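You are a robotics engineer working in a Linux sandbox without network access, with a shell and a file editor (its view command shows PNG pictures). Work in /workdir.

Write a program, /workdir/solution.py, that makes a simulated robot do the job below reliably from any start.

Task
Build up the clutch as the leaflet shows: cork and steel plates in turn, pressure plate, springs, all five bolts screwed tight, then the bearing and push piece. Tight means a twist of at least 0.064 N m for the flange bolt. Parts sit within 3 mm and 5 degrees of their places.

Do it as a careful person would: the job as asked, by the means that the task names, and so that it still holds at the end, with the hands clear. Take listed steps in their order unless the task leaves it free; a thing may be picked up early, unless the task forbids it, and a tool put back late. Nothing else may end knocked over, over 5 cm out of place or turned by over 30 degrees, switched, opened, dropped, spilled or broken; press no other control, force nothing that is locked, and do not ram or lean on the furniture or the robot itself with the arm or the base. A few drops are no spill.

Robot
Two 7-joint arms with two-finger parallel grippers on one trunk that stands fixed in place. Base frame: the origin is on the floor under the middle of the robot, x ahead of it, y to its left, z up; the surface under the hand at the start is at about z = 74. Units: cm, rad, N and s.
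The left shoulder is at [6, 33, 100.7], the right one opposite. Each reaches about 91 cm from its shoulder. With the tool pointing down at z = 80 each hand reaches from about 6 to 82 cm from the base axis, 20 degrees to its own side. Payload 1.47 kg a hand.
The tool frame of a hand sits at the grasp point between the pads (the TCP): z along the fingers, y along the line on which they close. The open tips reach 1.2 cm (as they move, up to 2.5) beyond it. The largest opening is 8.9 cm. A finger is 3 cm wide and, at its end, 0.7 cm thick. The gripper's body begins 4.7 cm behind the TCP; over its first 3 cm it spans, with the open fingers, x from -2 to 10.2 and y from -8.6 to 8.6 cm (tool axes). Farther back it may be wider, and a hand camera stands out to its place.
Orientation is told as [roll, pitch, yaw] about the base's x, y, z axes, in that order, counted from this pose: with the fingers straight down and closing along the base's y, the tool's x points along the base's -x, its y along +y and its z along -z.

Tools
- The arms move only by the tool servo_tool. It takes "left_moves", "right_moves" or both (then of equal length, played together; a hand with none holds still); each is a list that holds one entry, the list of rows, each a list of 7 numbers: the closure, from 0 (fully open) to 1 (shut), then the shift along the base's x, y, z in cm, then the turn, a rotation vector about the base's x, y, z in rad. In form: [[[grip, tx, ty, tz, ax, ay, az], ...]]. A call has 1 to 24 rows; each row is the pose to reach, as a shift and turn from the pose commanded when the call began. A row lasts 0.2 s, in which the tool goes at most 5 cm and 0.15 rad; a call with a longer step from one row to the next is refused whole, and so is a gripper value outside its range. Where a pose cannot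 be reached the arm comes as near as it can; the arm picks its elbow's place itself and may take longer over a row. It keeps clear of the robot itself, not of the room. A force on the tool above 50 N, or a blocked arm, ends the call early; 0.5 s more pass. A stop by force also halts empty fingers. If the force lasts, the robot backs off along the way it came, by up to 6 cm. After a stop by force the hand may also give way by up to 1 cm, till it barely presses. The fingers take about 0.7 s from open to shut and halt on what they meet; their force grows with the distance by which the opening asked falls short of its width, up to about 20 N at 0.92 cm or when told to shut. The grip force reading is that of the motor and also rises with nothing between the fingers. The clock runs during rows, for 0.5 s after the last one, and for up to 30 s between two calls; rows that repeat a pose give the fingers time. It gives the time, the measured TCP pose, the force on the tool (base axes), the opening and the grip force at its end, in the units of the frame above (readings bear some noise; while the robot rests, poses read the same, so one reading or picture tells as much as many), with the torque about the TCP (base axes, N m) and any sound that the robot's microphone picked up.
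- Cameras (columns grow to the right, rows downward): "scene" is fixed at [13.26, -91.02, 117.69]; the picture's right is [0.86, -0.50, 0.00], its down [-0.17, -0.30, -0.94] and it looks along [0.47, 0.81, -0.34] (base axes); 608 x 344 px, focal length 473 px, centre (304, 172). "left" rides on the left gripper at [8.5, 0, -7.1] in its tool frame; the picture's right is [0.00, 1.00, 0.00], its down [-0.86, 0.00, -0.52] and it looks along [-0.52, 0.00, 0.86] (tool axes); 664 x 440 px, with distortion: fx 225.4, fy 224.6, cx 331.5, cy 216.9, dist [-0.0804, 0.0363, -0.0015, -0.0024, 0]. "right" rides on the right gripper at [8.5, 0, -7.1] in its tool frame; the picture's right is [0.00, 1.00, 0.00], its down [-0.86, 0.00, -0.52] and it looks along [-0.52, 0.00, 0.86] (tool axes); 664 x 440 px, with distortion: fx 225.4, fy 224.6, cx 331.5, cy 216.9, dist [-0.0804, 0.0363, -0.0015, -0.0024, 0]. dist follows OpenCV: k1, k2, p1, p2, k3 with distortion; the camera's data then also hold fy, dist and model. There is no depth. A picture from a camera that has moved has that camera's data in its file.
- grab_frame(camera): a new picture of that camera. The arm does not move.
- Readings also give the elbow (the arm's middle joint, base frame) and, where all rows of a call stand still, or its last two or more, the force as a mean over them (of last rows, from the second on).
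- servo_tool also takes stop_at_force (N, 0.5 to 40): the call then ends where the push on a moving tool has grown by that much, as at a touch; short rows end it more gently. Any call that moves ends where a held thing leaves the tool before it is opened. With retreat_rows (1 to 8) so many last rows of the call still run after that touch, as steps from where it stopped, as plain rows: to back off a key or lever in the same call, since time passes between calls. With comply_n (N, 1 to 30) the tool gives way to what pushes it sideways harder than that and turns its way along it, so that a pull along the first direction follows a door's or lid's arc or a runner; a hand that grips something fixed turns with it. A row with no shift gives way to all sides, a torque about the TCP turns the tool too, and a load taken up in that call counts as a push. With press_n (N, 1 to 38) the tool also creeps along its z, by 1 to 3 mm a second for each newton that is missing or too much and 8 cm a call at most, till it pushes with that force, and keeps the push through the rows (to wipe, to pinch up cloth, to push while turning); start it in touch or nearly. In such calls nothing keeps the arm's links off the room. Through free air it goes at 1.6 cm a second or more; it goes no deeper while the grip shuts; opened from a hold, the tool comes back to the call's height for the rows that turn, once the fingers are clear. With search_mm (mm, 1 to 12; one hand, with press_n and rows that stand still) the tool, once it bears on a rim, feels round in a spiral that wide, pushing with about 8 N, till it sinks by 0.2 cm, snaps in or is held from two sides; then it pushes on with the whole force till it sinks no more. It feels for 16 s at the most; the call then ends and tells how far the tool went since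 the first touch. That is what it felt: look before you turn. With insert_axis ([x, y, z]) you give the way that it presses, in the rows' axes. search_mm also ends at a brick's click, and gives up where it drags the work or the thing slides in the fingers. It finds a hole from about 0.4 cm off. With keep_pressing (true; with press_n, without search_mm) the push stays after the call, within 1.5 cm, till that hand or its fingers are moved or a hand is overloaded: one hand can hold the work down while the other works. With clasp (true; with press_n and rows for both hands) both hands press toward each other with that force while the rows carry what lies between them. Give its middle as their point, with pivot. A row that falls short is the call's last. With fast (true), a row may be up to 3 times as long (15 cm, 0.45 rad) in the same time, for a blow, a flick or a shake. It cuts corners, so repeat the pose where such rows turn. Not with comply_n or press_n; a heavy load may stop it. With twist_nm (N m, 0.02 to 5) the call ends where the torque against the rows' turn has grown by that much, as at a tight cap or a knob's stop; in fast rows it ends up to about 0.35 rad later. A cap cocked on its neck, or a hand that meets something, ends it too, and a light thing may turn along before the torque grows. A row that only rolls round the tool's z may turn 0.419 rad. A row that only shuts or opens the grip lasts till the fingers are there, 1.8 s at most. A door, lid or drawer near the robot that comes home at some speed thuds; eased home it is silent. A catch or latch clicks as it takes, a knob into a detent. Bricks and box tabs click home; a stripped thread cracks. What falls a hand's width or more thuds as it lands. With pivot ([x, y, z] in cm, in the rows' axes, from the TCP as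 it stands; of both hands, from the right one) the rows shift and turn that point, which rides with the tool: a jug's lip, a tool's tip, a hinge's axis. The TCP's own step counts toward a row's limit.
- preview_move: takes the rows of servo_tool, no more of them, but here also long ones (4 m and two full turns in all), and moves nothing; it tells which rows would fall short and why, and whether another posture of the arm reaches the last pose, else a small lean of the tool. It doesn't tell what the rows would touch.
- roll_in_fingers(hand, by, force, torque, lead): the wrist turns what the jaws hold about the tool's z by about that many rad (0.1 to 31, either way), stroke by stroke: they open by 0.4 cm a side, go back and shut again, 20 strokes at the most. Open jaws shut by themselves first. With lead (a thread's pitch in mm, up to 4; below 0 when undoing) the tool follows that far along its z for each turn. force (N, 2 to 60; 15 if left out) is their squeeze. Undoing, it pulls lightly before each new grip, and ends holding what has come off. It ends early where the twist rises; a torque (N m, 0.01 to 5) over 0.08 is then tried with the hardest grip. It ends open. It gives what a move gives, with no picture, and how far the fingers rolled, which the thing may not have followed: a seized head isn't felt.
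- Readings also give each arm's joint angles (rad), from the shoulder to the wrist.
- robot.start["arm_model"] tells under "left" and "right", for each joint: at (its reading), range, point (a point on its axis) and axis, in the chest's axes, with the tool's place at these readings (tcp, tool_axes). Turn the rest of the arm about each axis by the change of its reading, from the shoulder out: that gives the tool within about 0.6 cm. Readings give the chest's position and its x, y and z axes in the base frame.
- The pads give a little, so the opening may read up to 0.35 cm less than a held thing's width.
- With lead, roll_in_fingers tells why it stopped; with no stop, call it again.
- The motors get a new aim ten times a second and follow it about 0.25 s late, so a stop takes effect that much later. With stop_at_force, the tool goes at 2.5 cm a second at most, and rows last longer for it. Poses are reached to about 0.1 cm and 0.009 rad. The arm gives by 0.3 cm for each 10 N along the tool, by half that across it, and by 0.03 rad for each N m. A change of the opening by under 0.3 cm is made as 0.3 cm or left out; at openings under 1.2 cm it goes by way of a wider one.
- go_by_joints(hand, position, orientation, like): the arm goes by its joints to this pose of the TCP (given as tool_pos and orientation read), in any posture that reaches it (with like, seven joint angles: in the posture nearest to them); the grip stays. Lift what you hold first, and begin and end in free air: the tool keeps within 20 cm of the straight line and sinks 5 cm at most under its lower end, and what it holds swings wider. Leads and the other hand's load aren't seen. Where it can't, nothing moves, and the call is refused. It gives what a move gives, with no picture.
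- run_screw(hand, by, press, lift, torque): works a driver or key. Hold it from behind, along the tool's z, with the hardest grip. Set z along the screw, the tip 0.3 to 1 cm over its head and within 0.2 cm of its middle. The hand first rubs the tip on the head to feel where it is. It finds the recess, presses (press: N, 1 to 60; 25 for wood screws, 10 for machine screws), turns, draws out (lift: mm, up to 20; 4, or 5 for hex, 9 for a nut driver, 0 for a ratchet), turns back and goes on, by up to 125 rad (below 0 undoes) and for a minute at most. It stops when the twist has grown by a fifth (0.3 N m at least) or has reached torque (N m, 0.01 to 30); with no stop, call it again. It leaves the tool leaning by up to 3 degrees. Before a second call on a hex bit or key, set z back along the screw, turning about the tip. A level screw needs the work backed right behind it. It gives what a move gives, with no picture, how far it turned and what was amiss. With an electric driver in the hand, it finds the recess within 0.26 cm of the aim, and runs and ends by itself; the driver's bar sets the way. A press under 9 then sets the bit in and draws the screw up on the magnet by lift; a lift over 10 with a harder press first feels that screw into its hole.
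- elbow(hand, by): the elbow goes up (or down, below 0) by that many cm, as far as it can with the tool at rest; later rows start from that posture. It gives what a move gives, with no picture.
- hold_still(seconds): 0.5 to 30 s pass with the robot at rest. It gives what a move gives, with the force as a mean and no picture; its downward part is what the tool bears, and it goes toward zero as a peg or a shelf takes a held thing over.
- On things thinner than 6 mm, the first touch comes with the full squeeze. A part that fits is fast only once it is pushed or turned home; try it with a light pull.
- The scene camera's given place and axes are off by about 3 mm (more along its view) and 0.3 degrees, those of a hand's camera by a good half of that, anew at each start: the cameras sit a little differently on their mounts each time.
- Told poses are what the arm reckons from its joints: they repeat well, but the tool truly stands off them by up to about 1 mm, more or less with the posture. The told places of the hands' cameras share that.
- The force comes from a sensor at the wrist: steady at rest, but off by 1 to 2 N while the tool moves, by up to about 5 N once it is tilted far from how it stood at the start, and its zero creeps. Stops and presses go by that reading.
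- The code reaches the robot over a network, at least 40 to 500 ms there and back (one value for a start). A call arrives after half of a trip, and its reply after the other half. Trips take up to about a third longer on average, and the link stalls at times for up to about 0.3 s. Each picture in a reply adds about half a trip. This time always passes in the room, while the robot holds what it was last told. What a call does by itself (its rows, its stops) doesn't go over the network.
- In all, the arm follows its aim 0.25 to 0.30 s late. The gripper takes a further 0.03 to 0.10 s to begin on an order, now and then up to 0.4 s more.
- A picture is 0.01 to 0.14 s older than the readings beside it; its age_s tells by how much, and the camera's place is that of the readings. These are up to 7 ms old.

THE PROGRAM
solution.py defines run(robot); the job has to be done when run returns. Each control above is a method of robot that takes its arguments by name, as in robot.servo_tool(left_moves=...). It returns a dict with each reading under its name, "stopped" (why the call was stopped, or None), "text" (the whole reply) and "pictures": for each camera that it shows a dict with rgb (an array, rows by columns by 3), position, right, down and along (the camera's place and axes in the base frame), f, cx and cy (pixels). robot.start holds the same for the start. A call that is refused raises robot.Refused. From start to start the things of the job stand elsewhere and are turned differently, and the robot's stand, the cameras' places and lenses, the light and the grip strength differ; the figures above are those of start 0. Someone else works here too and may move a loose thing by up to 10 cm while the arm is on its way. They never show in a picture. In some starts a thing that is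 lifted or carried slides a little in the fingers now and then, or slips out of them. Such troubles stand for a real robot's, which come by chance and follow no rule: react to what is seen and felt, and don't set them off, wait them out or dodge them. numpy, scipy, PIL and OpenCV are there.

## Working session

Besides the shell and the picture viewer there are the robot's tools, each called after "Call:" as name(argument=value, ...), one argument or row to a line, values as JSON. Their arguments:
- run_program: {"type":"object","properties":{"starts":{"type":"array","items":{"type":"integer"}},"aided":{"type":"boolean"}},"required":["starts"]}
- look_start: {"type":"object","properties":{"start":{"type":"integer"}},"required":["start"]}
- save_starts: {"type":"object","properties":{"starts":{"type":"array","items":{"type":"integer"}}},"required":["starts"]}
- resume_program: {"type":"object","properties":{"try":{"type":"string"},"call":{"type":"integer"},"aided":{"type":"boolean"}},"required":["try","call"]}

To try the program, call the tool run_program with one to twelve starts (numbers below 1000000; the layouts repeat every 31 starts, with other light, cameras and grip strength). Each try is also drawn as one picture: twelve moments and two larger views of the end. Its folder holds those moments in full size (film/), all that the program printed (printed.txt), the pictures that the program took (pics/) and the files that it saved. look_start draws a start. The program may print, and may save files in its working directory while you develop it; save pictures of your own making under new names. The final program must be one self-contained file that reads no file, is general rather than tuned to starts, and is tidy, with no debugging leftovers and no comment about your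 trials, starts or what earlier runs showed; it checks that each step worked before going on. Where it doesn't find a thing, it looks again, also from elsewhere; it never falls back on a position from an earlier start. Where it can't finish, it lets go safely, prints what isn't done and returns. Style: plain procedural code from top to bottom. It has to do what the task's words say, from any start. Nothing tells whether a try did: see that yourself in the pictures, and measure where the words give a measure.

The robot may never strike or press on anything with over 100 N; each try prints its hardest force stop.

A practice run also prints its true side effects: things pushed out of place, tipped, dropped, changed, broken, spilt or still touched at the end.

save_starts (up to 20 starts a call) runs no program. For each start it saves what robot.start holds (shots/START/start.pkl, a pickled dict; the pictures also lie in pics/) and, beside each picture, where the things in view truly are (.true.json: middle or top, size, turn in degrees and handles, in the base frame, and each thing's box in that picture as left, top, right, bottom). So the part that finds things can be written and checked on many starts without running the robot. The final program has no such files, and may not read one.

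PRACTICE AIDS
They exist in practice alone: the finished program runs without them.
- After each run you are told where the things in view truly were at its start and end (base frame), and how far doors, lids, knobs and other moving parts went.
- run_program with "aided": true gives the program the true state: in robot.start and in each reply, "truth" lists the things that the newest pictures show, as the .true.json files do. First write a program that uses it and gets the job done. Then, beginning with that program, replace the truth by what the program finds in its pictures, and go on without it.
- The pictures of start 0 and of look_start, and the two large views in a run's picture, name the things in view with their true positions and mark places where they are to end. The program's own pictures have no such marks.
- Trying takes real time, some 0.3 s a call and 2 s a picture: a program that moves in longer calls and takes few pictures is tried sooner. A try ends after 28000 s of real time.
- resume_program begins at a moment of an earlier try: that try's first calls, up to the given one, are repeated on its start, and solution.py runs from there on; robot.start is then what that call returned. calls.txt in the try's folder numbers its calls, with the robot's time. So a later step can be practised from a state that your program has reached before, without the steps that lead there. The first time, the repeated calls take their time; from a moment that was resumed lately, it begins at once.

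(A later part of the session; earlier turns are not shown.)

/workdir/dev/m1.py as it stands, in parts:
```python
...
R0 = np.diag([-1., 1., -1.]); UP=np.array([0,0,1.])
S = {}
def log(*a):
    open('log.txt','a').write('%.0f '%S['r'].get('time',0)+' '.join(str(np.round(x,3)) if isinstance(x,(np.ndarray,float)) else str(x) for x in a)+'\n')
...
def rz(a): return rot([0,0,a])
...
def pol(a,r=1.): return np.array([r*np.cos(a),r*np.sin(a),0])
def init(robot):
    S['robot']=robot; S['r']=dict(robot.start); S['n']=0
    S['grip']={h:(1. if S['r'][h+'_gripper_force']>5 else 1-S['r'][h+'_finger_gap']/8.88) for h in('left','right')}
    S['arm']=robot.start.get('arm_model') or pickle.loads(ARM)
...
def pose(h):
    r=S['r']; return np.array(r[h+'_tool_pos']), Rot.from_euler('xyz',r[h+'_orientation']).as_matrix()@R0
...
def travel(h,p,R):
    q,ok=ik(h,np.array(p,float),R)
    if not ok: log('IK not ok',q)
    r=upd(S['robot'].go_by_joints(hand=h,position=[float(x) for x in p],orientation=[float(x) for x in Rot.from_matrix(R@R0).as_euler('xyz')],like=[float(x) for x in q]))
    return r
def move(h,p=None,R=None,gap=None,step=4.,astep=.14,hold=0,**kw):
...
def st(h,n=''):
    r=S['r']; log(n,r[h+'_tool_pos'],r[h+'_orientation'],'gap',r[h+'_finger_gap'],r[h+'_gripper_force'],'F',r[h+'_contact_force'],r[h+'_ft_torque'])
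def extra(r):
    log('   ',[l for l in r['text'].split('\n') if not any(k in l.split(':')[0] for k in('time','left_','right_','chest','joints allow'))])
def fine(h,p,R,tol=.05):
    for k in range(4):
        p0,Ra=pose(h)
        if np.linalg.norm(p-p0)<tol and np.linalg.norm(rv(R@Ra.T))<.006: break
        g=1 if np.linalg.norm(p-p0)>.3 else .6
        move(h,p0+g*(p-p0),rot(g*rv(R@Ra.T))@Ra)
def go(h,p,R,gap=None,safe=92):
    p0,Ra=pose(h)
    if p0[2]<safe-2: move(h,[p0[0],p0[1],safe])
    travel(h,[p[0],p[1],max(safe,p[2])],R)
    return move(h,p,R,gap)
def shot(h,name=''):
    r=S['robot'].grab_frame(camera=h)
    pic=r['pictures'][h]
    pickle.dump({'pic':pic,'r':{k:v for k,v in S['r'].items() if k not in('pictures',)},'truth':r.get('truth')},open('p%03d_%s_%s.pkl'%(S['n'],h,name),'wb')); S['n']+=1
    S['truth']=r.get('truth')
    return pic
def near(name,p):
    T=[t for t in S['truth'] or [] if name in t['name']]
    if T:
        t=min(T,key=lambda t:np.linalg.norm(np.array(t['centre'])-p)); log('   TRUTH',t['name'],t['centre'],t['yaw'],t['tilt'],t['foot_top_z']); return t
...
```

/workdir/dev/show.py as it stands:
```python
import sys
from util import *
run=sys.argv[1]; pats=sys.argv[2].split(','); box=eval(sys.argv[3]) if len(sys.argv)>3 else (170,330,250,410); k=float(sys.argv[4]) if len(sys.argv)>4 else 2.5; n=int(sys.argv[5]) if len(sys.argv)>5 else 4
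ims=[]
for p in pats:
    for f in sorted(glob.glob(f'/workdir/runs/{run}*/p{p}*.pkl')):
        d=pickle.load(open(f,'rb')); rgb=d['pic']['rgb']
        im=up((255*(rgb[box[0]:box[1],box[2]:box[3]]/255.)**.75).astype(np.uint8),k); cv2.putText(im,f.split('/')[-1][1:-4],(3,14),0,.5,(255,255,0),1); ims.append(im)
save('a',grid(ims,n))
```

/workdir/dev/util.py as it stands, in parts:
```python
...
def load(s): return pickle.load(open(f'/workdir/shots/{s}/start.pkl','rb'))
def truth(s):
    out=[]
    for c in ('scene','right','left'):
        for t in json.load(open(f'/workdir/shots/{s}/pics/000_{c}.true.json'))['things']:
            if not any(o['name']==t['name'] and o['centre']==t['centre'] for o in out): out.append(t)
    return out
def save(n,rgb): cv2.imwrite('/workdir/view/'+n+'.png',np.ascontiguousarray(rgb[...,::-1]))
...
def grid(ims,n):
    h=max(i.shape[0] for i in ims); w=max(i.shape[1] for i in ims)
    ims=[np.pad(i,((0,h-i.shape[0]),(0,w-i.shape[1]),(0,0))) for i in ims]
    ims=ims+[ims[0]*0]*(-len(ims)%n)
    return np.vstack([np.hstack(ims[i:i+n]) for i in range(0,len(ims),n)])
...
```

View /workdir/runs/012_start0/film.png

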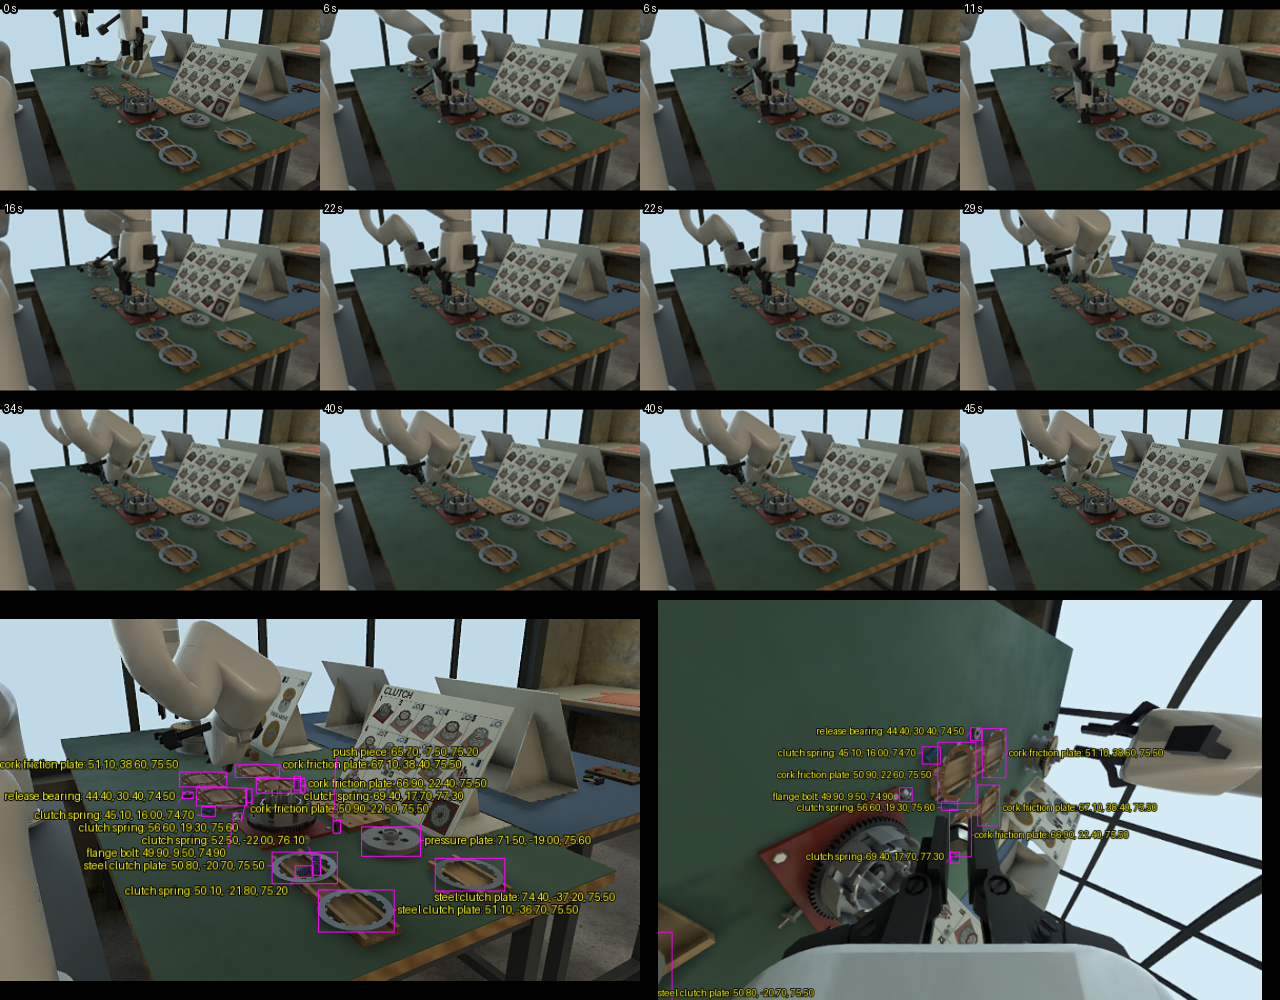

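```bash
cd /workdir
cat > dev/e6.py <<'EOF'
C=np.array([56.5,0,0])
def park(h):
    s=1 if h=='left' else -1
    p,R=pose(h)
    if p[2]<90: move(h,[p[0],p[1],92])
    travel(h,[42,40*s,97],rz(1.2*s)@R0)
def tr():
    log('   ',[(t['centre'],t['yaw'],t['tilt'],t['foot_top_z']) for t in S['truth'] if 'bolt' in t['name'] and t['centre'][2]>80])
def run(robot):
    init(robot); h='left'
    R=rz(1.57)@R0; p=np.array([44.4,30.4,74.5+2.5])
    R=rz(0)@R0
    go(h,p+UP*2,R,3.8,safe=88); move(h,p,R,step=1); fine(h,p,R); shot(h,'brg'); move(h,gap=0); st(h,'brg'); move(h,p+UP*12); shot(h,'held'); t=near('bearing',p)
    p1,R1=pose(h); rel=R1.T@(np.array(t['centre'])-p1); log(rel)
    R2=rz(np.radians(72))@R0; p2=C+UP*83.9-R2@rel+[.12,0,0]
    go(h,p2,R2); fine(h,p2,R2); st(h,'hover'); shot(h,'hover'); near('bearing',C)
    r=move(h,gap=3.1); extra(r); move(h,p2+UP*3); shot(h,'dropped'); near('bearing',C)
    move(h,gap=0); p3=C+UP*86.5; move(h,p3); fine(h,p3,R2); move(h,p3-UP*2.5,step=.15,stop_at_force=3); st(h,'touch'); shot(h,'touch'); near('bearing',C)
    r=move(h,hold=5,press_n=15); extra(r); st(h,'press'); move(h,p3+UP*3); shot(h,'pressed'); near('bearing',C)
    park('left'); h='right'
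    R=rz(-1.57)@R0; p=np.array([65.7,-7.5,75.6+2.53]); R=rz(-2.2)@R0
    go(h,p+UP*2,R,2.8,safe=88); shot(h,'pp'); move(h,p,R,step=1); fine(h,p,R); move(h,gap=0); st(h,'push'); move(h,p+UP*12); shot(h,'held'); t=near('push',p)
    p1,R1=pose(h); rel=R1.T@(np.array(t['centre'])-p1); log(rel)
    R2=rz(-1.26)@R0; p2=C+UP*84.3-R2@rel+[.12,0,0]
    go(h,p2,R2); fine(h,p2,R2); st(h,'hover'); shot(h,'hover'); near('push',C)
    move(h,p2-UP*2.5,step=.15,stop_at_force=3); st(h,'touch'); shot(h,'touch'); near('push',C)
    r=move(h,hold=4,press_n=8,search_mm=3); extra(r); st(h,'search'); shot(h,'search'); near('push',C); near('bearing',C)
    move(h,gap=2.4); move(h,p2+UP*3); shot(h,'after'); near('push',C); near('bearing',C)
    R=R0; p=np.array([69,-4,75.75+2.53])
    go(h,p,R,2.6,safe=88); fine(h,p,R); move(h,gap=0); st(h,'bolt'); move(h,pose(h)[0]+UP*8)
    P=C+pol(np.radians(216),2.9); R=rz(np.radians(-54))@R0
    for k,off in enumerate((.1,.17,.25,.35)):
        p2=P+UP*87.2+pol(1+2*k,off)
        if k==0: go(h,p2,R)
        else: move(h,pose(h)[0]+UP*1.2); move(h,p2,R)
        fine(h,p2,R,.03); log('off',pose(h)[0]-P)
        move(h,p2-UP*1.6,R,step=.1,stop_at_force=3); st(h,'down'); shot(h,'down'); tr()
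        r=move(h,hold=4,press_n=6,search_mm=4); st(h,'search'); extra(r); shot(h,'search'); tr()
    move(h,gap=2.2); move(h,p2+UP*3); shot(h,'free'); tr()
EOF
cat dev/m1.py dev/e6.py > solution.py
```

```text
(no output)
```

Call:
resume_program(
  try="009_start0",
  call=197,
  aided=true,
)

```text
start 0: the program ran to its end; ended at 486 s after 109 calls; force stops 0; side effects: none; picture: runs/013_start0/film.png
truly, at the start (base frame, cm): cork friction plate middle [50.9, 22.6, 75.5], turned -91.0 degrees; steel clutch plate middle [50.8, -20.7, 75.5], turned -78.0 degrees; cork friction plate middle [51.1, 38.6, 75.5], turned -65.0 degrees; steel clutch plate middle [51.1, -36.7, 75.5], turned -56.0 degrees; cork friction plate middle [66.9, 22.4, 75.5], turned -39.0 degrees; steel clutch plate middle [74.4, -37.2, 75.5], turned -37.0 degrees; cork friction plate middle [67.1, 38.4, 75.5], turned -13.0 degrees; pressure plate middle [71.5, -19.0, 75.6], turned -73.0 degrees; clutch spring middle [69.4, 17.7, 77.3], turned 104.0 degrees; clutch spring middle [52.5, -22.0, 76.1], turned -119.0 degrees; clutch spring middle [56.6, 19.3, 75.6], turned -111.0 degrees; clutch spring middle [45.1, 16.0, 74.7], turned -158.0 degrees; clutch spring middle [50.1, -21.8, 75.2], turned 91.0 degrees; release bearing middle [44.4, 30.4, 74.5], turned 103.0 degrees; push piece middle [65.7, -7.5, 75.2], turned -9.0 degrees; flange bolt middle [49.9, 9.5, 74.9], turned 118.0 degrees
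truly, at the end (base frame, cm): cork friction plate middle [56.5, 0.0, 79.1], turned -90.0 degrees; steel clutch plate middle [56.5, 0.0, 79.3], turned -90.0 degrees; cork friction plate middle [56.5, 0.0, 78.1], turned -45.0 degrees; cork friction plate middle [56.5, -0.1, 79.5], turned 0.0 degrees; cork friction plate middle [56.5, 0.0, 78.6], turned 0.0 degrees; pressure plate middle [56.5, -0.1, 80.7], turned -90.0 degrees; clutch spring middle [54.2, 1.6, 80.9], turned -168.0 degrees; clutch spring middle [52.5, -22.0, 76.1], turned -119.0 degrees; clutch spring middle [54.2, -1.7, 80.9], turned 56.0 degrees; clutch spring middle [45.1, 16.0, 74.7], turned -158.0 degrees; clutch spring middle [50.1, -21.8, 75.2], turned 91.0 degrees; release bearing middle [56.5, -0.2, 82.3], turned -179.0 degrees; push piece middle [56.4, -0.2, 82.8], turned 49.0 degrees; flange bolt middle [49.9, 9.5, 74.9], turned 118.0 degrees; flange bolt middle [45.2, -5.0, 74.9], turned 167.0 degrees; flange bolt middle [69.0, 0.0, 75.5], turned -90.0 degrees
```

```bash
cd /workdir; cat runs/013_start0/log.txt | cut -c1-330; cd dev; python show.py 013 "0" "(165,315,255,405)" 2 5
```

```text
302 IK not ok [ 0.067 -0.157 -0.     2.481 -0.     0.817 -3.074]
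311 brg [44.38, 30.39, 77.03] [-0.002, -0.002, 0.002] gap 2.52 19.8 F [-0.3, -0.1, -0.2] [0.03, -0.03, 0.01]
314    TRUTH release bearing [44.4, 30.4, 86.4] 104.0 180 [85.9, 87.0]
314 [ 0.051 -0.01   2.65 ]
324 hover [56.66, 0.01, 86.58] [0.005, -0.003, 1.253] gap 2.52 19.9 F [-0.3, -0.2, -0.1] [0.04, -0.04, 0.01]
324    TRUTH release bearing [56.6, 0.0, 84.0] 176.0 180 [83.5, 84.6]
326     []
327    TRUTH release bearing [56.5, 0.0, 82.3] -179.0 180 [81.8, 82.8]
338   stopped stopped in row 12 (left hand): the force on the tool changed by as much as was asked; the commanded pose now l
338 touch [56.55, -0.01, 85.22] [0.002, -0.002, 1.254] gap 0.0 16.5 F [-0.1, -0.3, 0.5] [0.03, -0.02, 0.01]
338    TRUTH release bearing [56.5, 0.0, 82.3] 180.0 180 [81.8, 82.8]
340     []
340 press [56.62, -0.09, 85.2] [-0.006, 0.0, 1.255] gap 0.0 15.9 F [-4.4, 2.9, 15.6] [0.11, 0.13, 0.02]
342    TRUTH release bearing [56.5, 0.0, 82.3] 180.0 180 [81.8, 82.8]
356 push [65.7, -7.54, 78.13] [0.0, -0.007, -2.208] gap 1.6 19.8 F [-0.1, 0.1, 0.2] [-0.01, -0.01, 0.0]
358    TRUTH push piece [65.7, -7.4, 87.2] -9.0 0 [86.0, 88.4]
358 [ 0.109 -0.013  2.929]
366 hover [56.65, -0.14, 87.23] [0.0, -0.003, -1.262] gap 1.6 19.8 F [-0.1, -0.2, 0.1] [0.03, -0.01, -0.01]
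366    TRUTH push piece [56.6, -0.1, 84.3] 45.0 0 [83.0, 85.5]
370   stopped stopped in row 13 (right hand): the force on the tool changed by as much as was asked; the commanded pose now 
370 touch [56.65, -0.12, 85.72] [0.0, -0.003, -1.262] gap 1.6 19.4 F [0.1, 0.2, 0.5] [-0.01, -0.01, 0.0]
370    TRUTH push piece [56.6, -0.1, 82.8] 45.0 0 [81.6, 84.0]
380   stopped stopped in row 5 (right hand): it sank and bears again, or is held from two sides; the commanded pose is now t
380     ['the right tool went since the first touch: [-0.3, -0.29, -0.04]', 'stopped in row 5 (right hand): it sank and bears again, or is held from two sides; the commanded pose is now the measured one']
380 search [56.43, -0.36, 85.67] [0.024, 0.009, -1.246] gap 1.6 20.0 F [0.1, 0.8, 0.7] [0.0, -0.03, -0.01]
380    TRUTH push piece [56.4, -0.2, 82.8] 49.0 3 [81.6, 84.1]
380    TRUTH release bearing [56.5, -0.2, 82.3] -179.0 178 [81.8, 82.9]
383    TRUTH push piece [56.4, -0.2, 82.8] 49.0 0 [81.6, 84.0]
383    TRUTH release bearing [56.5, -0.2, 82.3] -179.0 180 [81.8, 82.8]
394 bolt [69.0, -4.02, 78.22] [0.002, 0.004, 0.0] gap 1.2 19.4 F [-0.1, 0.1, 0.5] [-0.02, -0.01, 0.0]
405 off [5.600e-02 2.500e-02 8.727e+01]
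408   stopped stopped in row 14 (right hand): the force on the tool changed by as much as was asked; the commanded pose now 
408 down [54.17, -1.64, 86.07] [0.005, -0.002, -0.943] gap 1.2 19.8 F [0.1, 0.3, 0.3] [-0.03, 0.0, 0.0]
408     []
414   stopped stopped in row 5 (right hand): it sank and bears again, or is held from two sides; the commanded pose is now t
414 search [54.14, -1.66, 86.05] [0.025, -0.004, -0.943] gap 1.2 19.8 F [0.9, 0.6, 0.8] [-0.03, 0.04, 0.0]
414     ['the right tool went since the first touch: [-0.04, -0.03, -0.02]', 'stopped in row 5 (right hand): it sank and bears again, or is held from two sides; the commanded pose is now the measured one']
414     []
422 off [-1.440e-01 -4.500e-02  8.718e+01]
424   stopped stopped in row 6 (right hand): the force on the tool changed by as much as was asked; the commanded pose now l
424 down [54.05, -1.68, 86.77] [0.0, 0.0, -0.949] gap 1.2 19.9 F [0.1, 0.4, 0.5] [-0.04, -0.02, 0.0]
424     []
429   stopped stopped in row 5 (right hand): it sank and bears again, or is held from two sides; the commanded pose is now t
429 search [54.18, -1.65, 86.39] [0.0, -0.002, -0.941] gap 1.2 20.3 F [-0.2, 0.1, 0.8] [0.0, -0.03, 0.01]
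429     ['the right tool went since the first touch: [0.11, 0.02, -0.37]', 'stopped in row 5 (right hand): it sank and bears again, or is held from two sides; the commanded pose is now the measured one']
429     []
431   stopped stopped in row 1 (right hand): the held thing left the tool; the commanded pose is now the measured one
436 off [ 6.600e-02 -2.250e-01  8.724e+01]
438   stopped stopped in row 6 (right hand): the force on the tool changed by as much as was asked; the commanded pose now l
438 down [54.22, -1.95, 86.84] [-0.003, 0.007, -0.95] gap 0.0 15.9 F [0.0, 0.0, 0.4] [-0.02, 0.03, 0.0]
438     []
456 search [53.55, -1.73, 86.82] [0.007, 0.002, -0.955] gap 0.0 16.8 F [1.8, -1.6, 5.8] [-0.03, -0.06, -0.01]
456     ['the right tool went since the first touch: [-0.69, 0.22, 0.0]']
456     []
462 off [ 0.256  0.215 87.22 ]
464   stopped stopped in row 7 (right hand): the force on the tool changed by as much as was asked; the commanded pose now l
464 down [54.38, -1.53, 86.83] [-0.002, 0.005, -0.942] gap 0.0 16.8 F [-0.1, 0.2, 0.5] [-0.07, 0.02, 0.0]
464     []
482 search [54.4, -1.51, 86.83] [0.004, 0.002, -0.942] gap 0.0 16.4 F [-0.4, 1.0, 6.1] [-0.03, 0.03, 0.0]
482     ['the right tool went since the first touch: [-0.01, 0.01, 0.0]']
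482     []
485     []
```

View /workdir/view/a.png

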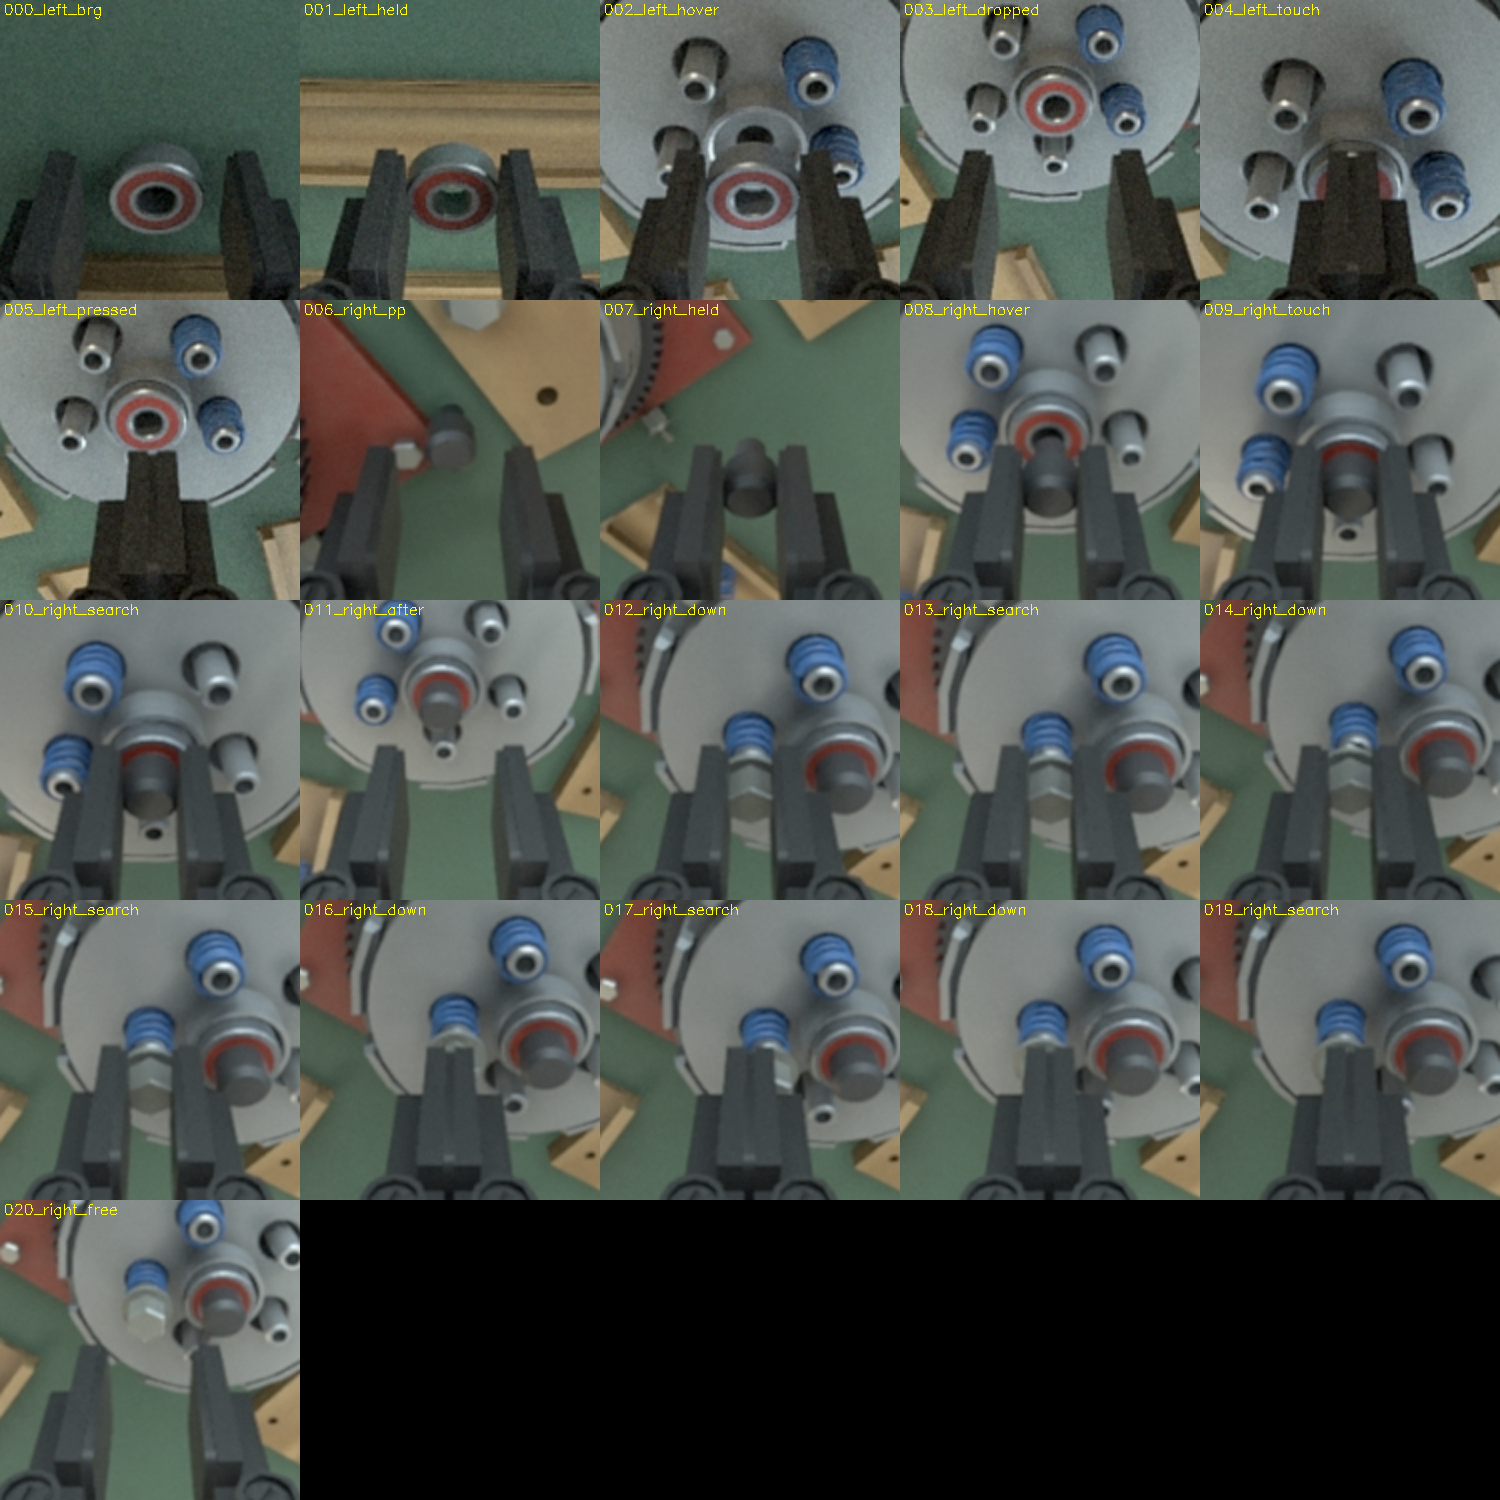

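```bash
cd /workdir
df -h /workdir | tail -1; du -sh runs shots; ls runs/013_start0/pics | head -5; cat runs/013_start0/pics/$(ls runs/013_start0/pics | grep json | head -1) | head -c 900; echo; cd dev; python - <<'EOF'
from util import *
for s in range(0,31,3):
    d=load(s); print(s,d['left_tool_pos'],d['left_orientation'],d['right_tool_pos'],d['right_orientation'],d['chest position'] if 'chest position' in d else '', d['left_joint angles'][6],d['right_joint angles'][6])
print(d.keys())
EOF
```

```text
/dev/vda        252G  1.8G   80G   3% /
265M	runs
106M	shots
241_left.json
241_left.png
245_left.json
245_left.png
253_left.json
{"position": [35.83, 30.39, 84.08], "right": [-0.0004, 1.0, -0.0029], "down": [0.8538, 0.002, 0.5205], "along": [0.5205, -0.0023, -0.8538], "f": 225.4, "cx": 331.5, "cy": 216.9, "fy": 224.6, "dist": [-0.0804, 0.0363, -0.0015, -0.0024, 0], "model": "radial", "age_s": 0.038}
0 [40.18, 23.03, 107.33] [0.0, 0.0, 0.0] [46.73, -14.76, 103.27] [0.0, -0.002, 0.0] [0.0, 0.0, 100.7] -2.702 -2.447
3 [42.13, 19.18, 106.78] [0.0, 0.0, 0.0] [44.05, -13.98, 106.29] [0.0, 0.0, 0.002] [-0.01, -0.02, 100.71] -2.597 -2.485
6 [34.12, 19.17, 112.3] [0.0, 0.0, 0.0] [44.68, -11.88, 101.38] [0.0, -0.002, 0.004] [-0.01, 0.01, 100.71] -2.377 -2.621
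9 [43.79, 14.9, 103.05] [0.0, 0.002, 0.0] [34.98, -17.62, 110.77] [0.0, 0.0, 0.0] [0.01, 0.02, 100.7] -2.653 -2.409
12 [46.2, 26.54, 102.23] [0.002, 0.0, 0.0] [41.78, -19.87, 105.18] [0.0, 0.0, -0.002] [0.01, -0.01, 100.71] -2.641 -2.419
15 [43.51, 15.89, 101.65] [0.0, 0.0, 0.0] [41.92, -19.6, 108.39] [0.0, -0.002, 0.0] [0.0, -0.0, 100.71] -2.665 -2.435
18 [44.4, 13.14, 103.87] [0.0, 0.0, 0.0] [35.04, -17.54, 111.6] [0.0, 0.0, 0.0] [0.0, -0.01, 100.7] -2.604 -2.409
21 [45.71, 7.18, 103.84] [0.0, 0.0, 0.0] [40.54, -29.6, 103.98] [0.0, 0.0, -0.002] [0.0, 0.02, 100.7] -2.566 -2.613
24 [40.84, 21.8, 103.49] [0.0, 0.0, 0.0] [38.12, -9.06, 109.49] [0.0, 0.0, 0.0] [-0.01, -0.01, 100.69] -2.367 -2.466
27 [44.2, 44.68, 112.05] [0.0, -0.002, 0.002] [38.7, -6.14, 110.55] [-0.002, 0.0, -0.002] [-0.01, -0.0, 100.69] 2.681 -2.463
30 [42.53, 18.37, 105.27] [0.0, 0.0, 0.002] [41.7, -20.13, 103.64] [-0.002, -0.002, 0.0] [0.0, 0.01, 100.7] -2.688 -2.41
dict_keys(['stopped', 'text', 'time', 'left_tool_pos', 'left_orientation', 'left_contact_force', 'left_ft_torque', 'left_finger_gap', 'left_gripper_force', 'left_joint angles', 'left_elbow', 'right_tool_pos', 'right_orientation', 'right_contact_force', 'right_ft_torque', 'right_finger_gap', 'right_gripper_force', 'right_joint angles', 'right_elbow', 'chest position', 'chest axes', 'pictures', 'arm_model'])
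```

```bash
cd /workdir; cat > dev/a_motion.py <<'EOF'
import pickle  #D
from types import SimpleNamespace as Record

import cv2
import numpy as np
from scipy.ndimage import gaussian_filter1d
from scipy.optimize import least_squares
from scipy.spatial.transform import Rotation

# Lengths are in cm, angles in rad, forces in N.
PI = np.pi
UP = np.array([0., 0., 1.])
POINTING_DOWN = np.diag([-1., 1., -1.])
SIDE = {'left': 1, 'right': -1}
OTHER = {'left': 'right', 'right': 'left'}
WIDEST = 8.88
CAMERA_AT = np.array([8.5, 0., -7.1])
CAMERA_LOOKS = np.array([-.52, 0., .854])

world = Record()
def log(*a):  #D
    open('log.txt', 'a').write('%.0f ' % world.readings.get('time', 0) + ' '.join(str(np.round(x, 2).tolist()) if isinstance(x, (np.ndarray, float)) else str(x) for x in a) + '\n')  #D


# ---------------------------------------------------------------- geometry

def norm(v):
    return np.linalg.norm(v, axis=-1)


def unit(v):
    return v / np.maximum(norm(v), 1e-9)[..., None]


def turn(vector):
    return cv2.Rodrigues(np.asarray(vector, float))[0]


def turn_z(angle):
    return turn(UP * angle)


def turn_vector(R):
    return Rotation.from_matrix(R).as_rotvec()


def polar(angle, radius=1.):
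    return np.stack([radius * np.cos(angle), radius * np.sin(angle), 0. * angle], -1)


def heading(v):
    return np.arctan2(v[..., 1], v[..., 0])


def wrap(angle, period=2 * PI):
    return (angle + period / 2) % period - period / 2


def level(v):
    return v * [1, 1, 0]


def frame(x, z):
    """Axes (as columns) with the given z and with x as near to the given one as can be."""
    z = unit(np.asarray(z, float))
    y = unit(np.cross(z, x))
    return np.stack([np.cross(y, z), y, z], -1)


# ---------------------------------------------------------------- arms

def call(control, **arguments):
    reply = getattr(world.robot, control)(**arguments)
    world.readings.update(reply)
    if reply.get('stopped'): log('   stopped:', reply['stopped'][:100])  #D
    if 'heard' in reply['text']: log('   HEARD', [l for l in reply['text'].split('\n') if 'heard' in l])  #D
    return reply


def pose(hand):
    angles = world.readings[hand + '_orientation']
    return np.array(world.readings[hand + '_tool_pos']), Rotation.from_euler('xyz', angles).as_matrix() @ POINTING_DOWN


def gap(hand):
    return world.readings[hand + '_finger_gap']


def joints(hand):
    return np.array(world.readings[hand + '_joint angles'])


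def tip_reach(opening):
    """How far the finger tips stand beyond the TCP."""
    return np.interp(opening, [0, 1.8, 3.6, 5.3, 7, 8.9], [2.48, 2.54, 2.48, 2.28, 1.9, 1.26])


def shoulder(hand):
    return np.array(world.arms[hand]['point'][0]) + world.chest


def forward_kinematics(hand, q):
    arm = world.arms[hand]
    R, shift, points, axes = np.eye(3), world.chest, [], []
    for point, axis, angle in zip(arm['point'], arm['axis'], q - arm['at']):
        points.append(R @ point + shift)
        axes.append(R @ axis)
        step = turn(axes[-1] * angle)
        R, shift = step @ R, step @ (shift - points[-1]) + points[-1]
    return R @ arm['tcp'] + shift, R @ np.transpose(arm['tool_axes']), np.array(points), np.array(axes)


def posture(hand, p, R):
    """Elbow-up joint angles for a tool pose, or None where the arm does not reach it with ease."""
    if norm(p - 20 * R[:, 2] - shoulder(hand)) > 73:
        return None
    q = np.array([-SIDE[hand] * heading(p - shoulder(hand)), .4, 0, 1.6, 0, 1.2, 0])
    _, Q, _, axes = forward_kinematics(hand, q)
    rest = Q.T @ R
    q[6] = np.arctan2(rest[1, 0] - rest[0, 1], rest[0, 0] + rest[1, 1]) * np.sign(axes[6] @ Q[:, 2])
    share = np.array([1, 1, .1, 1, 1, 1, 1])
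    for _ in range(30):
        x, Q, points, axes = forward_kinematics(hand, q)
        error = np.r_[(p - x) / 30, turn_vector(R @ Q.T)]
        if norm(error) < 1e-3:
            low, high = np.transpose(world.arms[hand]['range'])
            margin = np.array([.1, .1, .1, .5, .1, .1, .3])
            return q if (q > low + margin).all() and (q < high - np.minimum(margin, .3)).all() else None
        J = np.vstack([np.cross(axes, x - points).T / 30, axes.T]) * share
        step = J.T @ np.linalg.solve(J @ J.T + 1e-4 * np.eye(6), error) * share
        q = q + step * min(1, .4 / max(abs(step).max(), 1e-9))
        q[6] = wrap(q[6])
    return None


def follow(hand, poses, **options):
    """Plays a list of tool poses, one a row, in as few calls as the limits allow."""
    while poses:
        p0, R0 = pose(hand)
        rows = []
        while poses and len(rows) < 24 and (not rows or norm(np.array(rows[-1][4:])) < 2.6):
            p, R = poses.pop(0)
            rows.append([world.closure[hand], *map(float, p - p0), *map(float, turn_vector(R @ R0.T))])
        reply = call('servo_tool', **{hand + '_moves': [rows]}, **options)
        if reply['stopped']:
            break
    return reply


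def move(hand, p=None, R=None, opening=None, step=4., rest=0, **options):
    """A straight move of the tool, with the fingers going to an opening on the way."""
    p0, R0 = pose(hand)
    shift = np.zeros(3) if p is None else p - p0
    swing = np.zeros(3) if R is None else turn_vector(R @ R0.T)
    if opening is not None:
        world.closure[hand] = float(np.clip(1 - opening / WIDEST, 0, 1))
    count = int(max(1, np.ceil(norm(shift) / step), np.ceil(norm(swing) / .13)))
    shares = [*np.linspace(0, 1, count + 1)[1:], *[1.] * rest]
    return follow(hand, [(p0 + s * shift, turn(s * swing) @ R0) for s in shares], **options)


def settle(hand, p, R, within=.05):
    """Works off what the arm has left of a move."""
    for _ in range(4):
        p0, R0 = pose(hand)
        swing = turn_vector(R @ R0.T)
        if norm(p - p0) < within and norm(swing) < .008:
            break
        gain = 1 if norm(p - p0) > .3 else .65
        move(hand, p0 + gain * (p - p0), turn(gain * swing) @ R0)


def go_by_joints(hand, p, R):
    angles = Rotation.from_matrix(R @ POINTING_DOWN).as_euler('xyz')
    q = posture(hand, p, R)
    try:
        call('go_by_joints', hand=hand, position=p.tolist(), orientation=angles.tolist(),
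             like=(joints(hand) if q is None else q).tolist())
    except world.robot.Refused:
        log('   REFUSED go_by_joints', hand, p)  #D
        return False
    return True


def swing_path(hand, p, R):
    """Tool poses on a straight line to p, turning as the joints would, so that the wrist does not wind up."""
    (p0, R0), q0, q1 = pose(hand), joints(hand), posture(hand, p, R)
    if q1 is None:
        return None
    shares = np.linspace(0, 1, 25)
    turns = [R0, *(forward_kinematics(hand, q0 + s * (q1 - q0))[1] for s in shares[1:-1]), R]
    steps = [turn_vector(b @ a.T) for a, b in zip(turns, turns[1:])]
    count = int(np.ceil(max(norm(p - p0) / 5, 24 * norm(np.array(steps)).max() / .22))) + 1
    path = []
    for s in np.linspace(0, 1, count + 1)[1:]:
        s = (s + s * s * (3 - 2 * s)) / 2
        k = min(int(24 * s), 23)
        path.append((p0 + s * (p - p0), turn((24 * s - k) * steps[k]) @ turns[k]))
    return path
EOF
cat > dev/e7.py <<'EOF'
def cross(hand,p,R,opening=None):
    if opening is not None: world.closure[hand]=float(np.clip(1-opening/WIDEST,0,1))
    path=swing_path(hand,p,R)
    follow(hand,path,fast=True)
    p1,R1=pose(hand); e=norm(p1-p); a=norm(turn_vector(R@R1.T)); dq=abs(joints(hand)-posture(hand,p,R)).max()
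    if e>.3 or a>.02 or dq>.4: log('cross',hand,p,'err',e,a,'dq',dq,joints(hand),posture(hand,p,R))
def shot(hand,name):
    r=world.robot.grab_frame(camera=hand); pic=r['pictures'][hand]
    world.n+=1
    world.meta.append({'name':name,'hand':hand,'pic':{k:v for k,v in pic.items() if k!='rgb'},'pose':pose(hand),'gap':gap(hand),'truth':r.get('truth')})
    pickle.dump(world.meta,open('meta.pkl','wb'))
    for t in r.get('truth') or []:
        if not any(o['name']==t['name'] and norm(np.array(o['centre'])-t['centre'])<.3 for o in world.truth): world.truth.append(t)
    return pic
def view_pose(hand,target,dist,yaw,tips=86):
    az=heading(target-shoulder(hand))
    for lean in (0,.15,.3,.45,.6,.8):
        for d in (dist,dist+2,dist+4,dist+7,dist+10):
            R=turn(-polar(az+PI/2,lean))@turn_z(az+PI+yaw)@POINTING_DOWN
            p=target-R@(unit(CAMERA_LOOKS+[.2,0,0])*d+CAMERA_AT)
            pts=np.array([[0,0,2.5],[10.5,0,-5],[10,0,-10],[0,8,-4],[0,-8,-4],[-4,0,-10]])@R.T+p
            if pts[:,2].min()<tips: continue
            if (pts[:,0]-(world.C[0]+21.5)-(pts[:,2]-74)*.45>0).any(): break
            if posture(hand,p,R) is not None: return p,R
            break
def park(hand):
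    cross(hand,np.array([36,42.*SIDE[hand],97]),turn_z(1.6*SIDE[hand])@POINTING_DOWN)
def run(robot):
    world.robot=robot; world.readings=dict(robot.start); world.arms=robot.start['arm_model']; world.chest=np.array(robot.start['chest position'])
    world.closure={'left':0.,'right':0.}; world.n=0; world.meta=[]; world.truth=list(robot.start['truth'])
    for h in SIDE:
        if not go_by_joints(h,np.array([36,42.*SIDE[h],100]),turn_z(1.6*SIDE[h])@POINTING_DOWN): park(h)
    pic=robot.start['pictures']['right']; rgb=pic['rgb'].astype(float)
    g=np.mgrid[45:75:.25,-35:30:.25].reshape(2,-1).T; P=np.c_[g,np.full(len(g),74.8)]; d=P-pic['position']; z=d@pic['along']; x=d@pic['right']/z; y=d@pic['down']/z; r=x*x+y*y; k=1-.08*r+.036*r*r
    c=rgb[np.clip((pic['fy']*y*k+pic['cy']).astype(int),0,439),np.clip((pic['f']*x*k+pic['cx']).astype(int),0,663)]
    red=(c[:,0]>1.55*c[:,1])&(c[:,0]>1.5*c[:,2])&(c[:,1]<1.3*c[:,2])
    sc={(cx,cy):(red&(abs(g-[cx,cy]).max(1)<8.5)).sum() for cx in (56.5,61.5) for cy in range(-20,20,5)}
    world.C=np.array([*max(sc,key=sc.get),80.]); log('basket',world.C)
    for h in SIDE:
        s=SIDE[h]
        for x,y in ((46,42),(68,42),(68,14),(46,14)):
            cam=np.array([x,y*s+world.C[1]*.5,103.]); R=turn_z(PI)@turn([0,.547,0])@POINTING_DOWN
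            p=cam-R@CAMERA_AT
            if posture(h,p,R) is None: log('no survey pose',h,cam); continue
            cross(h,p,R); shot(h,'survey')
        for yaw,dist in ((-1.8,15),(0,22),(1.8,15)):
            v=view_pose(h,world.C+UP*2.6,dist,yaw)
            if v is None: log('no cal',h,yaw); continue
            cross(h,*v); shot(h,'cal')
        park(h)
    small=[t for t in world.truth if 'plate' not in t['name'] and not (t['name']=='flange bolt' and t['tilt']<3 and abs(t['centre'][2]-75.5)<.15)]
    for h in SIDE:
        for t in sorted(small,key=lambda t:t['centre'][1]):
            c=np.array(t['centre'])
            if (c[1]>0)!=(h=='left'): continue
            n=0
            for yaws in ((-1.2,-1.7,-2.2,-2.6),(1.2,1.7,2.2,2.6)):
                for yaw in yaws:
                    v=view_pose(h,c,18,yaw)
                    if v: cross(h,*v,opening=5.); shot(h,'close %s %s'%(t['name'],t['centre'])); n+=1; break
            if n<2: log('few views',t)
        park(h)
    pickle.dump({'C':world.C,'truth':world.truth},open('truth.pkl','wb'))
EOF
cat dev/a_motion.py dev/e7.py > solution.py
```

```text
(no output)
```

Call:
run_program(
  starts=[1,2],
  aided=true,
)

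```text
start 1: the program ran to its end; ended at 116 s after 59 calls; force stops 0; side effects: none; picture: runs/014_start1/film.png
truly, at the start (base frame, cm): cork friction plate middle [46.8, 3.1, 75.5], turned -77.0 degrees; steel clutch plate middle [50.6, -35.5, 75.5], turned -82.0 degrees; cork friction plate middle [43.1, 18.6, 75.5], turned -51.0 degrees; steel clutch plate middle [49.8, -51.5, 75.5], turned -60.0 degrees; cork friction plate middle [71.5, 4.0, 75.5], turned -38.0 degrees; steel clutch plate middle [77.2, -52.4, 75.5], turned -34.0 degrees; cork friction plate middle [71.5, 20.0, 75.5], turned -12.0 degrees; pressure plate middle [69.0, -32.8, 75.6], turned -6.0 degrees; clutch spring middle [54.1, -37.2, 77.1], turned -112.0 degrees; clutch spring middle [72.8, -4.2, 75.6], turned 123.0 degrees; clutch spring middle [70.2, -48.8, 74.7], turned 76.0 degrees; clutch spring middle [58.1, -32.4, 75.6], turned -28.0 degrees; clutch spring middle [46.1, -41.6, 75.6], turned 143.0 degrees; release bearing middle [73.5, 17.5, 75.7], turned 56.0 degrees; push piece middle [77.0, -19.0, 75.4], turned -90.0 degrees; flange bolt middle [69.0, -7.0, 75.5], turned -90.0 degrees
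truly, at the end (base frame, cm): cork friction plate middle [46.8, 3.1, 75.5], turned -77.0 degrees; steel clutch plate middle [50.6, -35.5, 75.5], turned -82.0 degrees; cork friction plate middle [43.1, 18.6, 75.5], turned -51.0 degrees; steel clutch plate middle [49.8, -51.5, 75.5], turned -60.0 degrees; cork friction plate middle [71.5, 4.0, 75.5], turned -38.0 degrees; steel clutch plate middle [77.2, -52.4, 75.5], turned -34.0 degrees; cork friction plate middle [71.5, 20.0, 75.5], turned -12.0 degrees; pressure plate middle [69.0, -32.8, 75.6], turned -6.0 degrees; clutch spring middle [54.1, -37.2, 77.1], turned -112.0 degrees; clutch spring middle [72.8, -4.2, 75.6], turned 123.0 degrees; clutch spring middle [70.2, -48.8, 74.7], turned 76.0 degrees; clutch spring middle [58.1, -32.4, 75.6], turned -28.0 degrees; clutch spring middle [46.1, -41.6, 75.6], turned 143.0 degrees; release bearing middle [73.5, 17.5, 75.7], turned 56.0 degrees; push piece middle [77.0, -19.0, 75.4], turned -90.0 degrees; flange bolt middle [69.0, -7.0, 75.5], turned -90.0 degrees

start 2: the program ran to its end; ended at 129 s after 59 calls; force stops 0; side effects: none; picture: runs/014_start2/film.png
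truly, at the start (base frame, cm): cork friction plate middle [49.7, 2.8, 75.5], turned -79.0 degrees; steel clutch plate middle [52.4, -40.8, 75.5], turned -73.0 degrees; cork friction plate middle [46.6, 18.5, 75.5], turned -53.0 degrees; steel clutch plate middle [53.9, -56.7, 75.5], turned -51.0 degrees; cork friction plate middle [71.5, -1.0, 75.5], turned -38.0 degrees; steel clutch plate middle [71.3, -55.0, 75.5], turned -23.0 degrees; cork friction plate middle [71.5, 15.0, 75.5], turned -12.0 degrees; pressure plate middle [70.2, -38.8, 75.6], turned -74.0 degrees; clutch spring middle [54.3, 2.3, 76.5], turned 109.0 degrees; clutch spring middle [70.6, -46.9, 75.0], turned 30.0 degrees; clutch spring middle [66.1, -27.4, 75.6], turned 9.0 degrees; clutch spring middle [76.9, 6.5, 75.6], turned 75.0 degrees; clutch spring middle [71.4, -2.9, 75.2], turned 87.0 degrees; release bearing middle [70.5, 6.6, 75.0], turned 24.0 degrees; push piece middle [77.0, -24.0, 75.4], turned -90.0 degrees; flange bolt middle [69.0, -12.0, 75.5], turned -90.0 degrees
truly, at the end (base frame, cm): cork friction plate middle [49.7, 2.8, 75.5], turned -79.0 degrees; steel clutch plate middle [52.4, -40.8, 75.5], turned -73.0 degrees; cork friction plate middle [46.6, 18.5, 75.5], turned -53.0 degrees; steel clutch plate middle [53.9, -56.7, 75.5], turned -51.0 degrees; cork friction plate middle [71.5, -1.0, 75.5], turned -38.0 degrees; steel clutch plate middle [71.3, -55.0, 75.5], turned -23.0 degrees; cork friction plate middle [71.5, 15.0, 75.5], turned -12.0 degrees; pressure plate middle [70.2, -38.8, 75.6], turned -74.0 degrees; clutch spring middle [54.3, 2.3, 76.5], turned 109.0 degrees; clutch spring middle [70.6, -46.9, 75.0], turned 30.0 degrees; clutch spring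 middle [66.1, -27.4, 75.6], turned 9.0 degrees; clutch spring middle [76.9, 6.5, 75.6], turned 75.0 degrees; clutch spring middle [71.4, -2.9, 75.2], turned 87.0 degrees; release bearing middle [70.5, 6.6, 75.0], turned 24.0 degrees; push piece middle [77.0, -24.0, 75.4], turned -90.0 degrees; flange bolt middle [69.0, -12.0, 75.5], turned -90.0 degrees
```

```bash
cd /workdir; cat runs/014_start1/log.txt runs/014_start2/log.txt | cut -c1-250; ls runs/014_start1/pics | wc -l; cd dev; cat > d1.py <<'EOF'
from util import *
def dataset(run):
    folder=glob.glob(f'/workdir/runs/{run}')[0]
    meta=pickle.load(open(folder+'/meta.pkl','rb'))
    fs=sorted([f for f in glob.glob(folder+'/pics/*.png') if not f.split('/')[-1].startswith('000')],key=lambda f:int(f.split('/')[-1].split('_')[0]))
    assert len(fs)==len(meta),(len(fs),len(meta))
    for m,f in zip(meta,fs): m['pic']['rgb']=cv2.imread(f)[...,::-1].copy(); m['file']=f
    return meta
if __name__=='__main__':
    m=dataset('014_start1')
    save('a',grid([x['pic']['rgb'] for x in m[:9]],3))
EOF
python d1.py
```

```text
8 basket [56.5, -20.0, 80.0]
8 no survey pose left [46.0, 32.0, 103.0]
22 cross left [58.57, -17.6, 89.58] err 0.07 0.0 dq 0.63 [0.49, 1.02, 0.63, 0.86, -0.56, 1.25, -1.65] [0.76, 0.93, 0.0, 0.9, 0.01, 1.17, -1.85]
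26 cross left [54.58, -17.98, 95.83] err 0.07 0.01 dq 0.43 [0.58, 0.8, 0.43, 0.99, -0.34, 1.25, 0.14] [0.81, 0.77, 0.0, 1.0, -0.0, 1.22, 0.0]
33 cross left [36.0, 42.0, 97.0] err 0.09 0.01 dq 0.53 [0.23, -0.61, -0.45, 2.53, -0.27, 1.19, -1.59] [-0.29, -0.55, -0.0, 2.54, -0.0, 1.15, -1.83]
42 no survey pose right [46.0, -24.0, 103.0]
61 cross left [73.06, 16.85, 89.2] err 0.09 0.0 dq 0.5 [0.48, 0.95, -0.5, 0.91, 0.41, 1.37, 1.05] [0.24, 0.9, 0.0, 0.92, -0.0, 1.32, 1.21]
65 cross left [36.0, 42.0, 97.0] err 0.06 0.0 dq 0.65 [0.36, -0.65, -0.55, 2.52, -0.35, 1.22, -1.52] [-0.29, -0.55, -0.0, 2.54, -0.0, 1.15, -1.83]
6 basket [56.5, -20.0, 80.0]
6 no survey pose left [46.0, 32.0, 103.0]
20 cross left [58.57, -17.6, 89.58] err 0.06 0.01 dq 0.62 [0.49, 1.02, 0.62, 0.86, -0.56, 1.24, -1.64] [0.76, 0.93, 0.0, 0.89, 0.01, 1.17, -1.85]
24 cross left [54.58, -17.98, 95.83] err 0.1 0.01 dq 0.42 [0.59, 0.79, 0.42, 1.01, -0.32, 1.24, 0.14] [0.81, 0.77, -0.0, 1.0, -0.0, 1.22, -0.0]
32 cross left [36.0, 42.0, 97.0] err 0.08 0.01 dq 0.53 [0.24, -0.61, -0.46, 2.53, -0.28, 1.19, -1.58] [-0.29, -0.55, -0.0, 2.53, -0.0, 1.15, -1.83]
43 no survey pose right [46.0, -24.0, 103.0]
88 cross left [36.0, 42.0, 97.0] err 0.1 0.01 dq 0.63 [0.34, -0.65, -0.54, 2.52, -0.33, 1.21, -1.53] [-0.29, -0.55, -0.0, 2.53, -0.0, 1.15, -1.83]
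124 cross right [69.62, -4.52, 88.51] err 0.09 0.01 dq 0.47 [0.12, 0.81, 0.47, 1.22, -0.4, 1.04, -1.02] [0.42, 0.76, 0.0, 1.22, 0.0, 1.01, -1.21]
58
```

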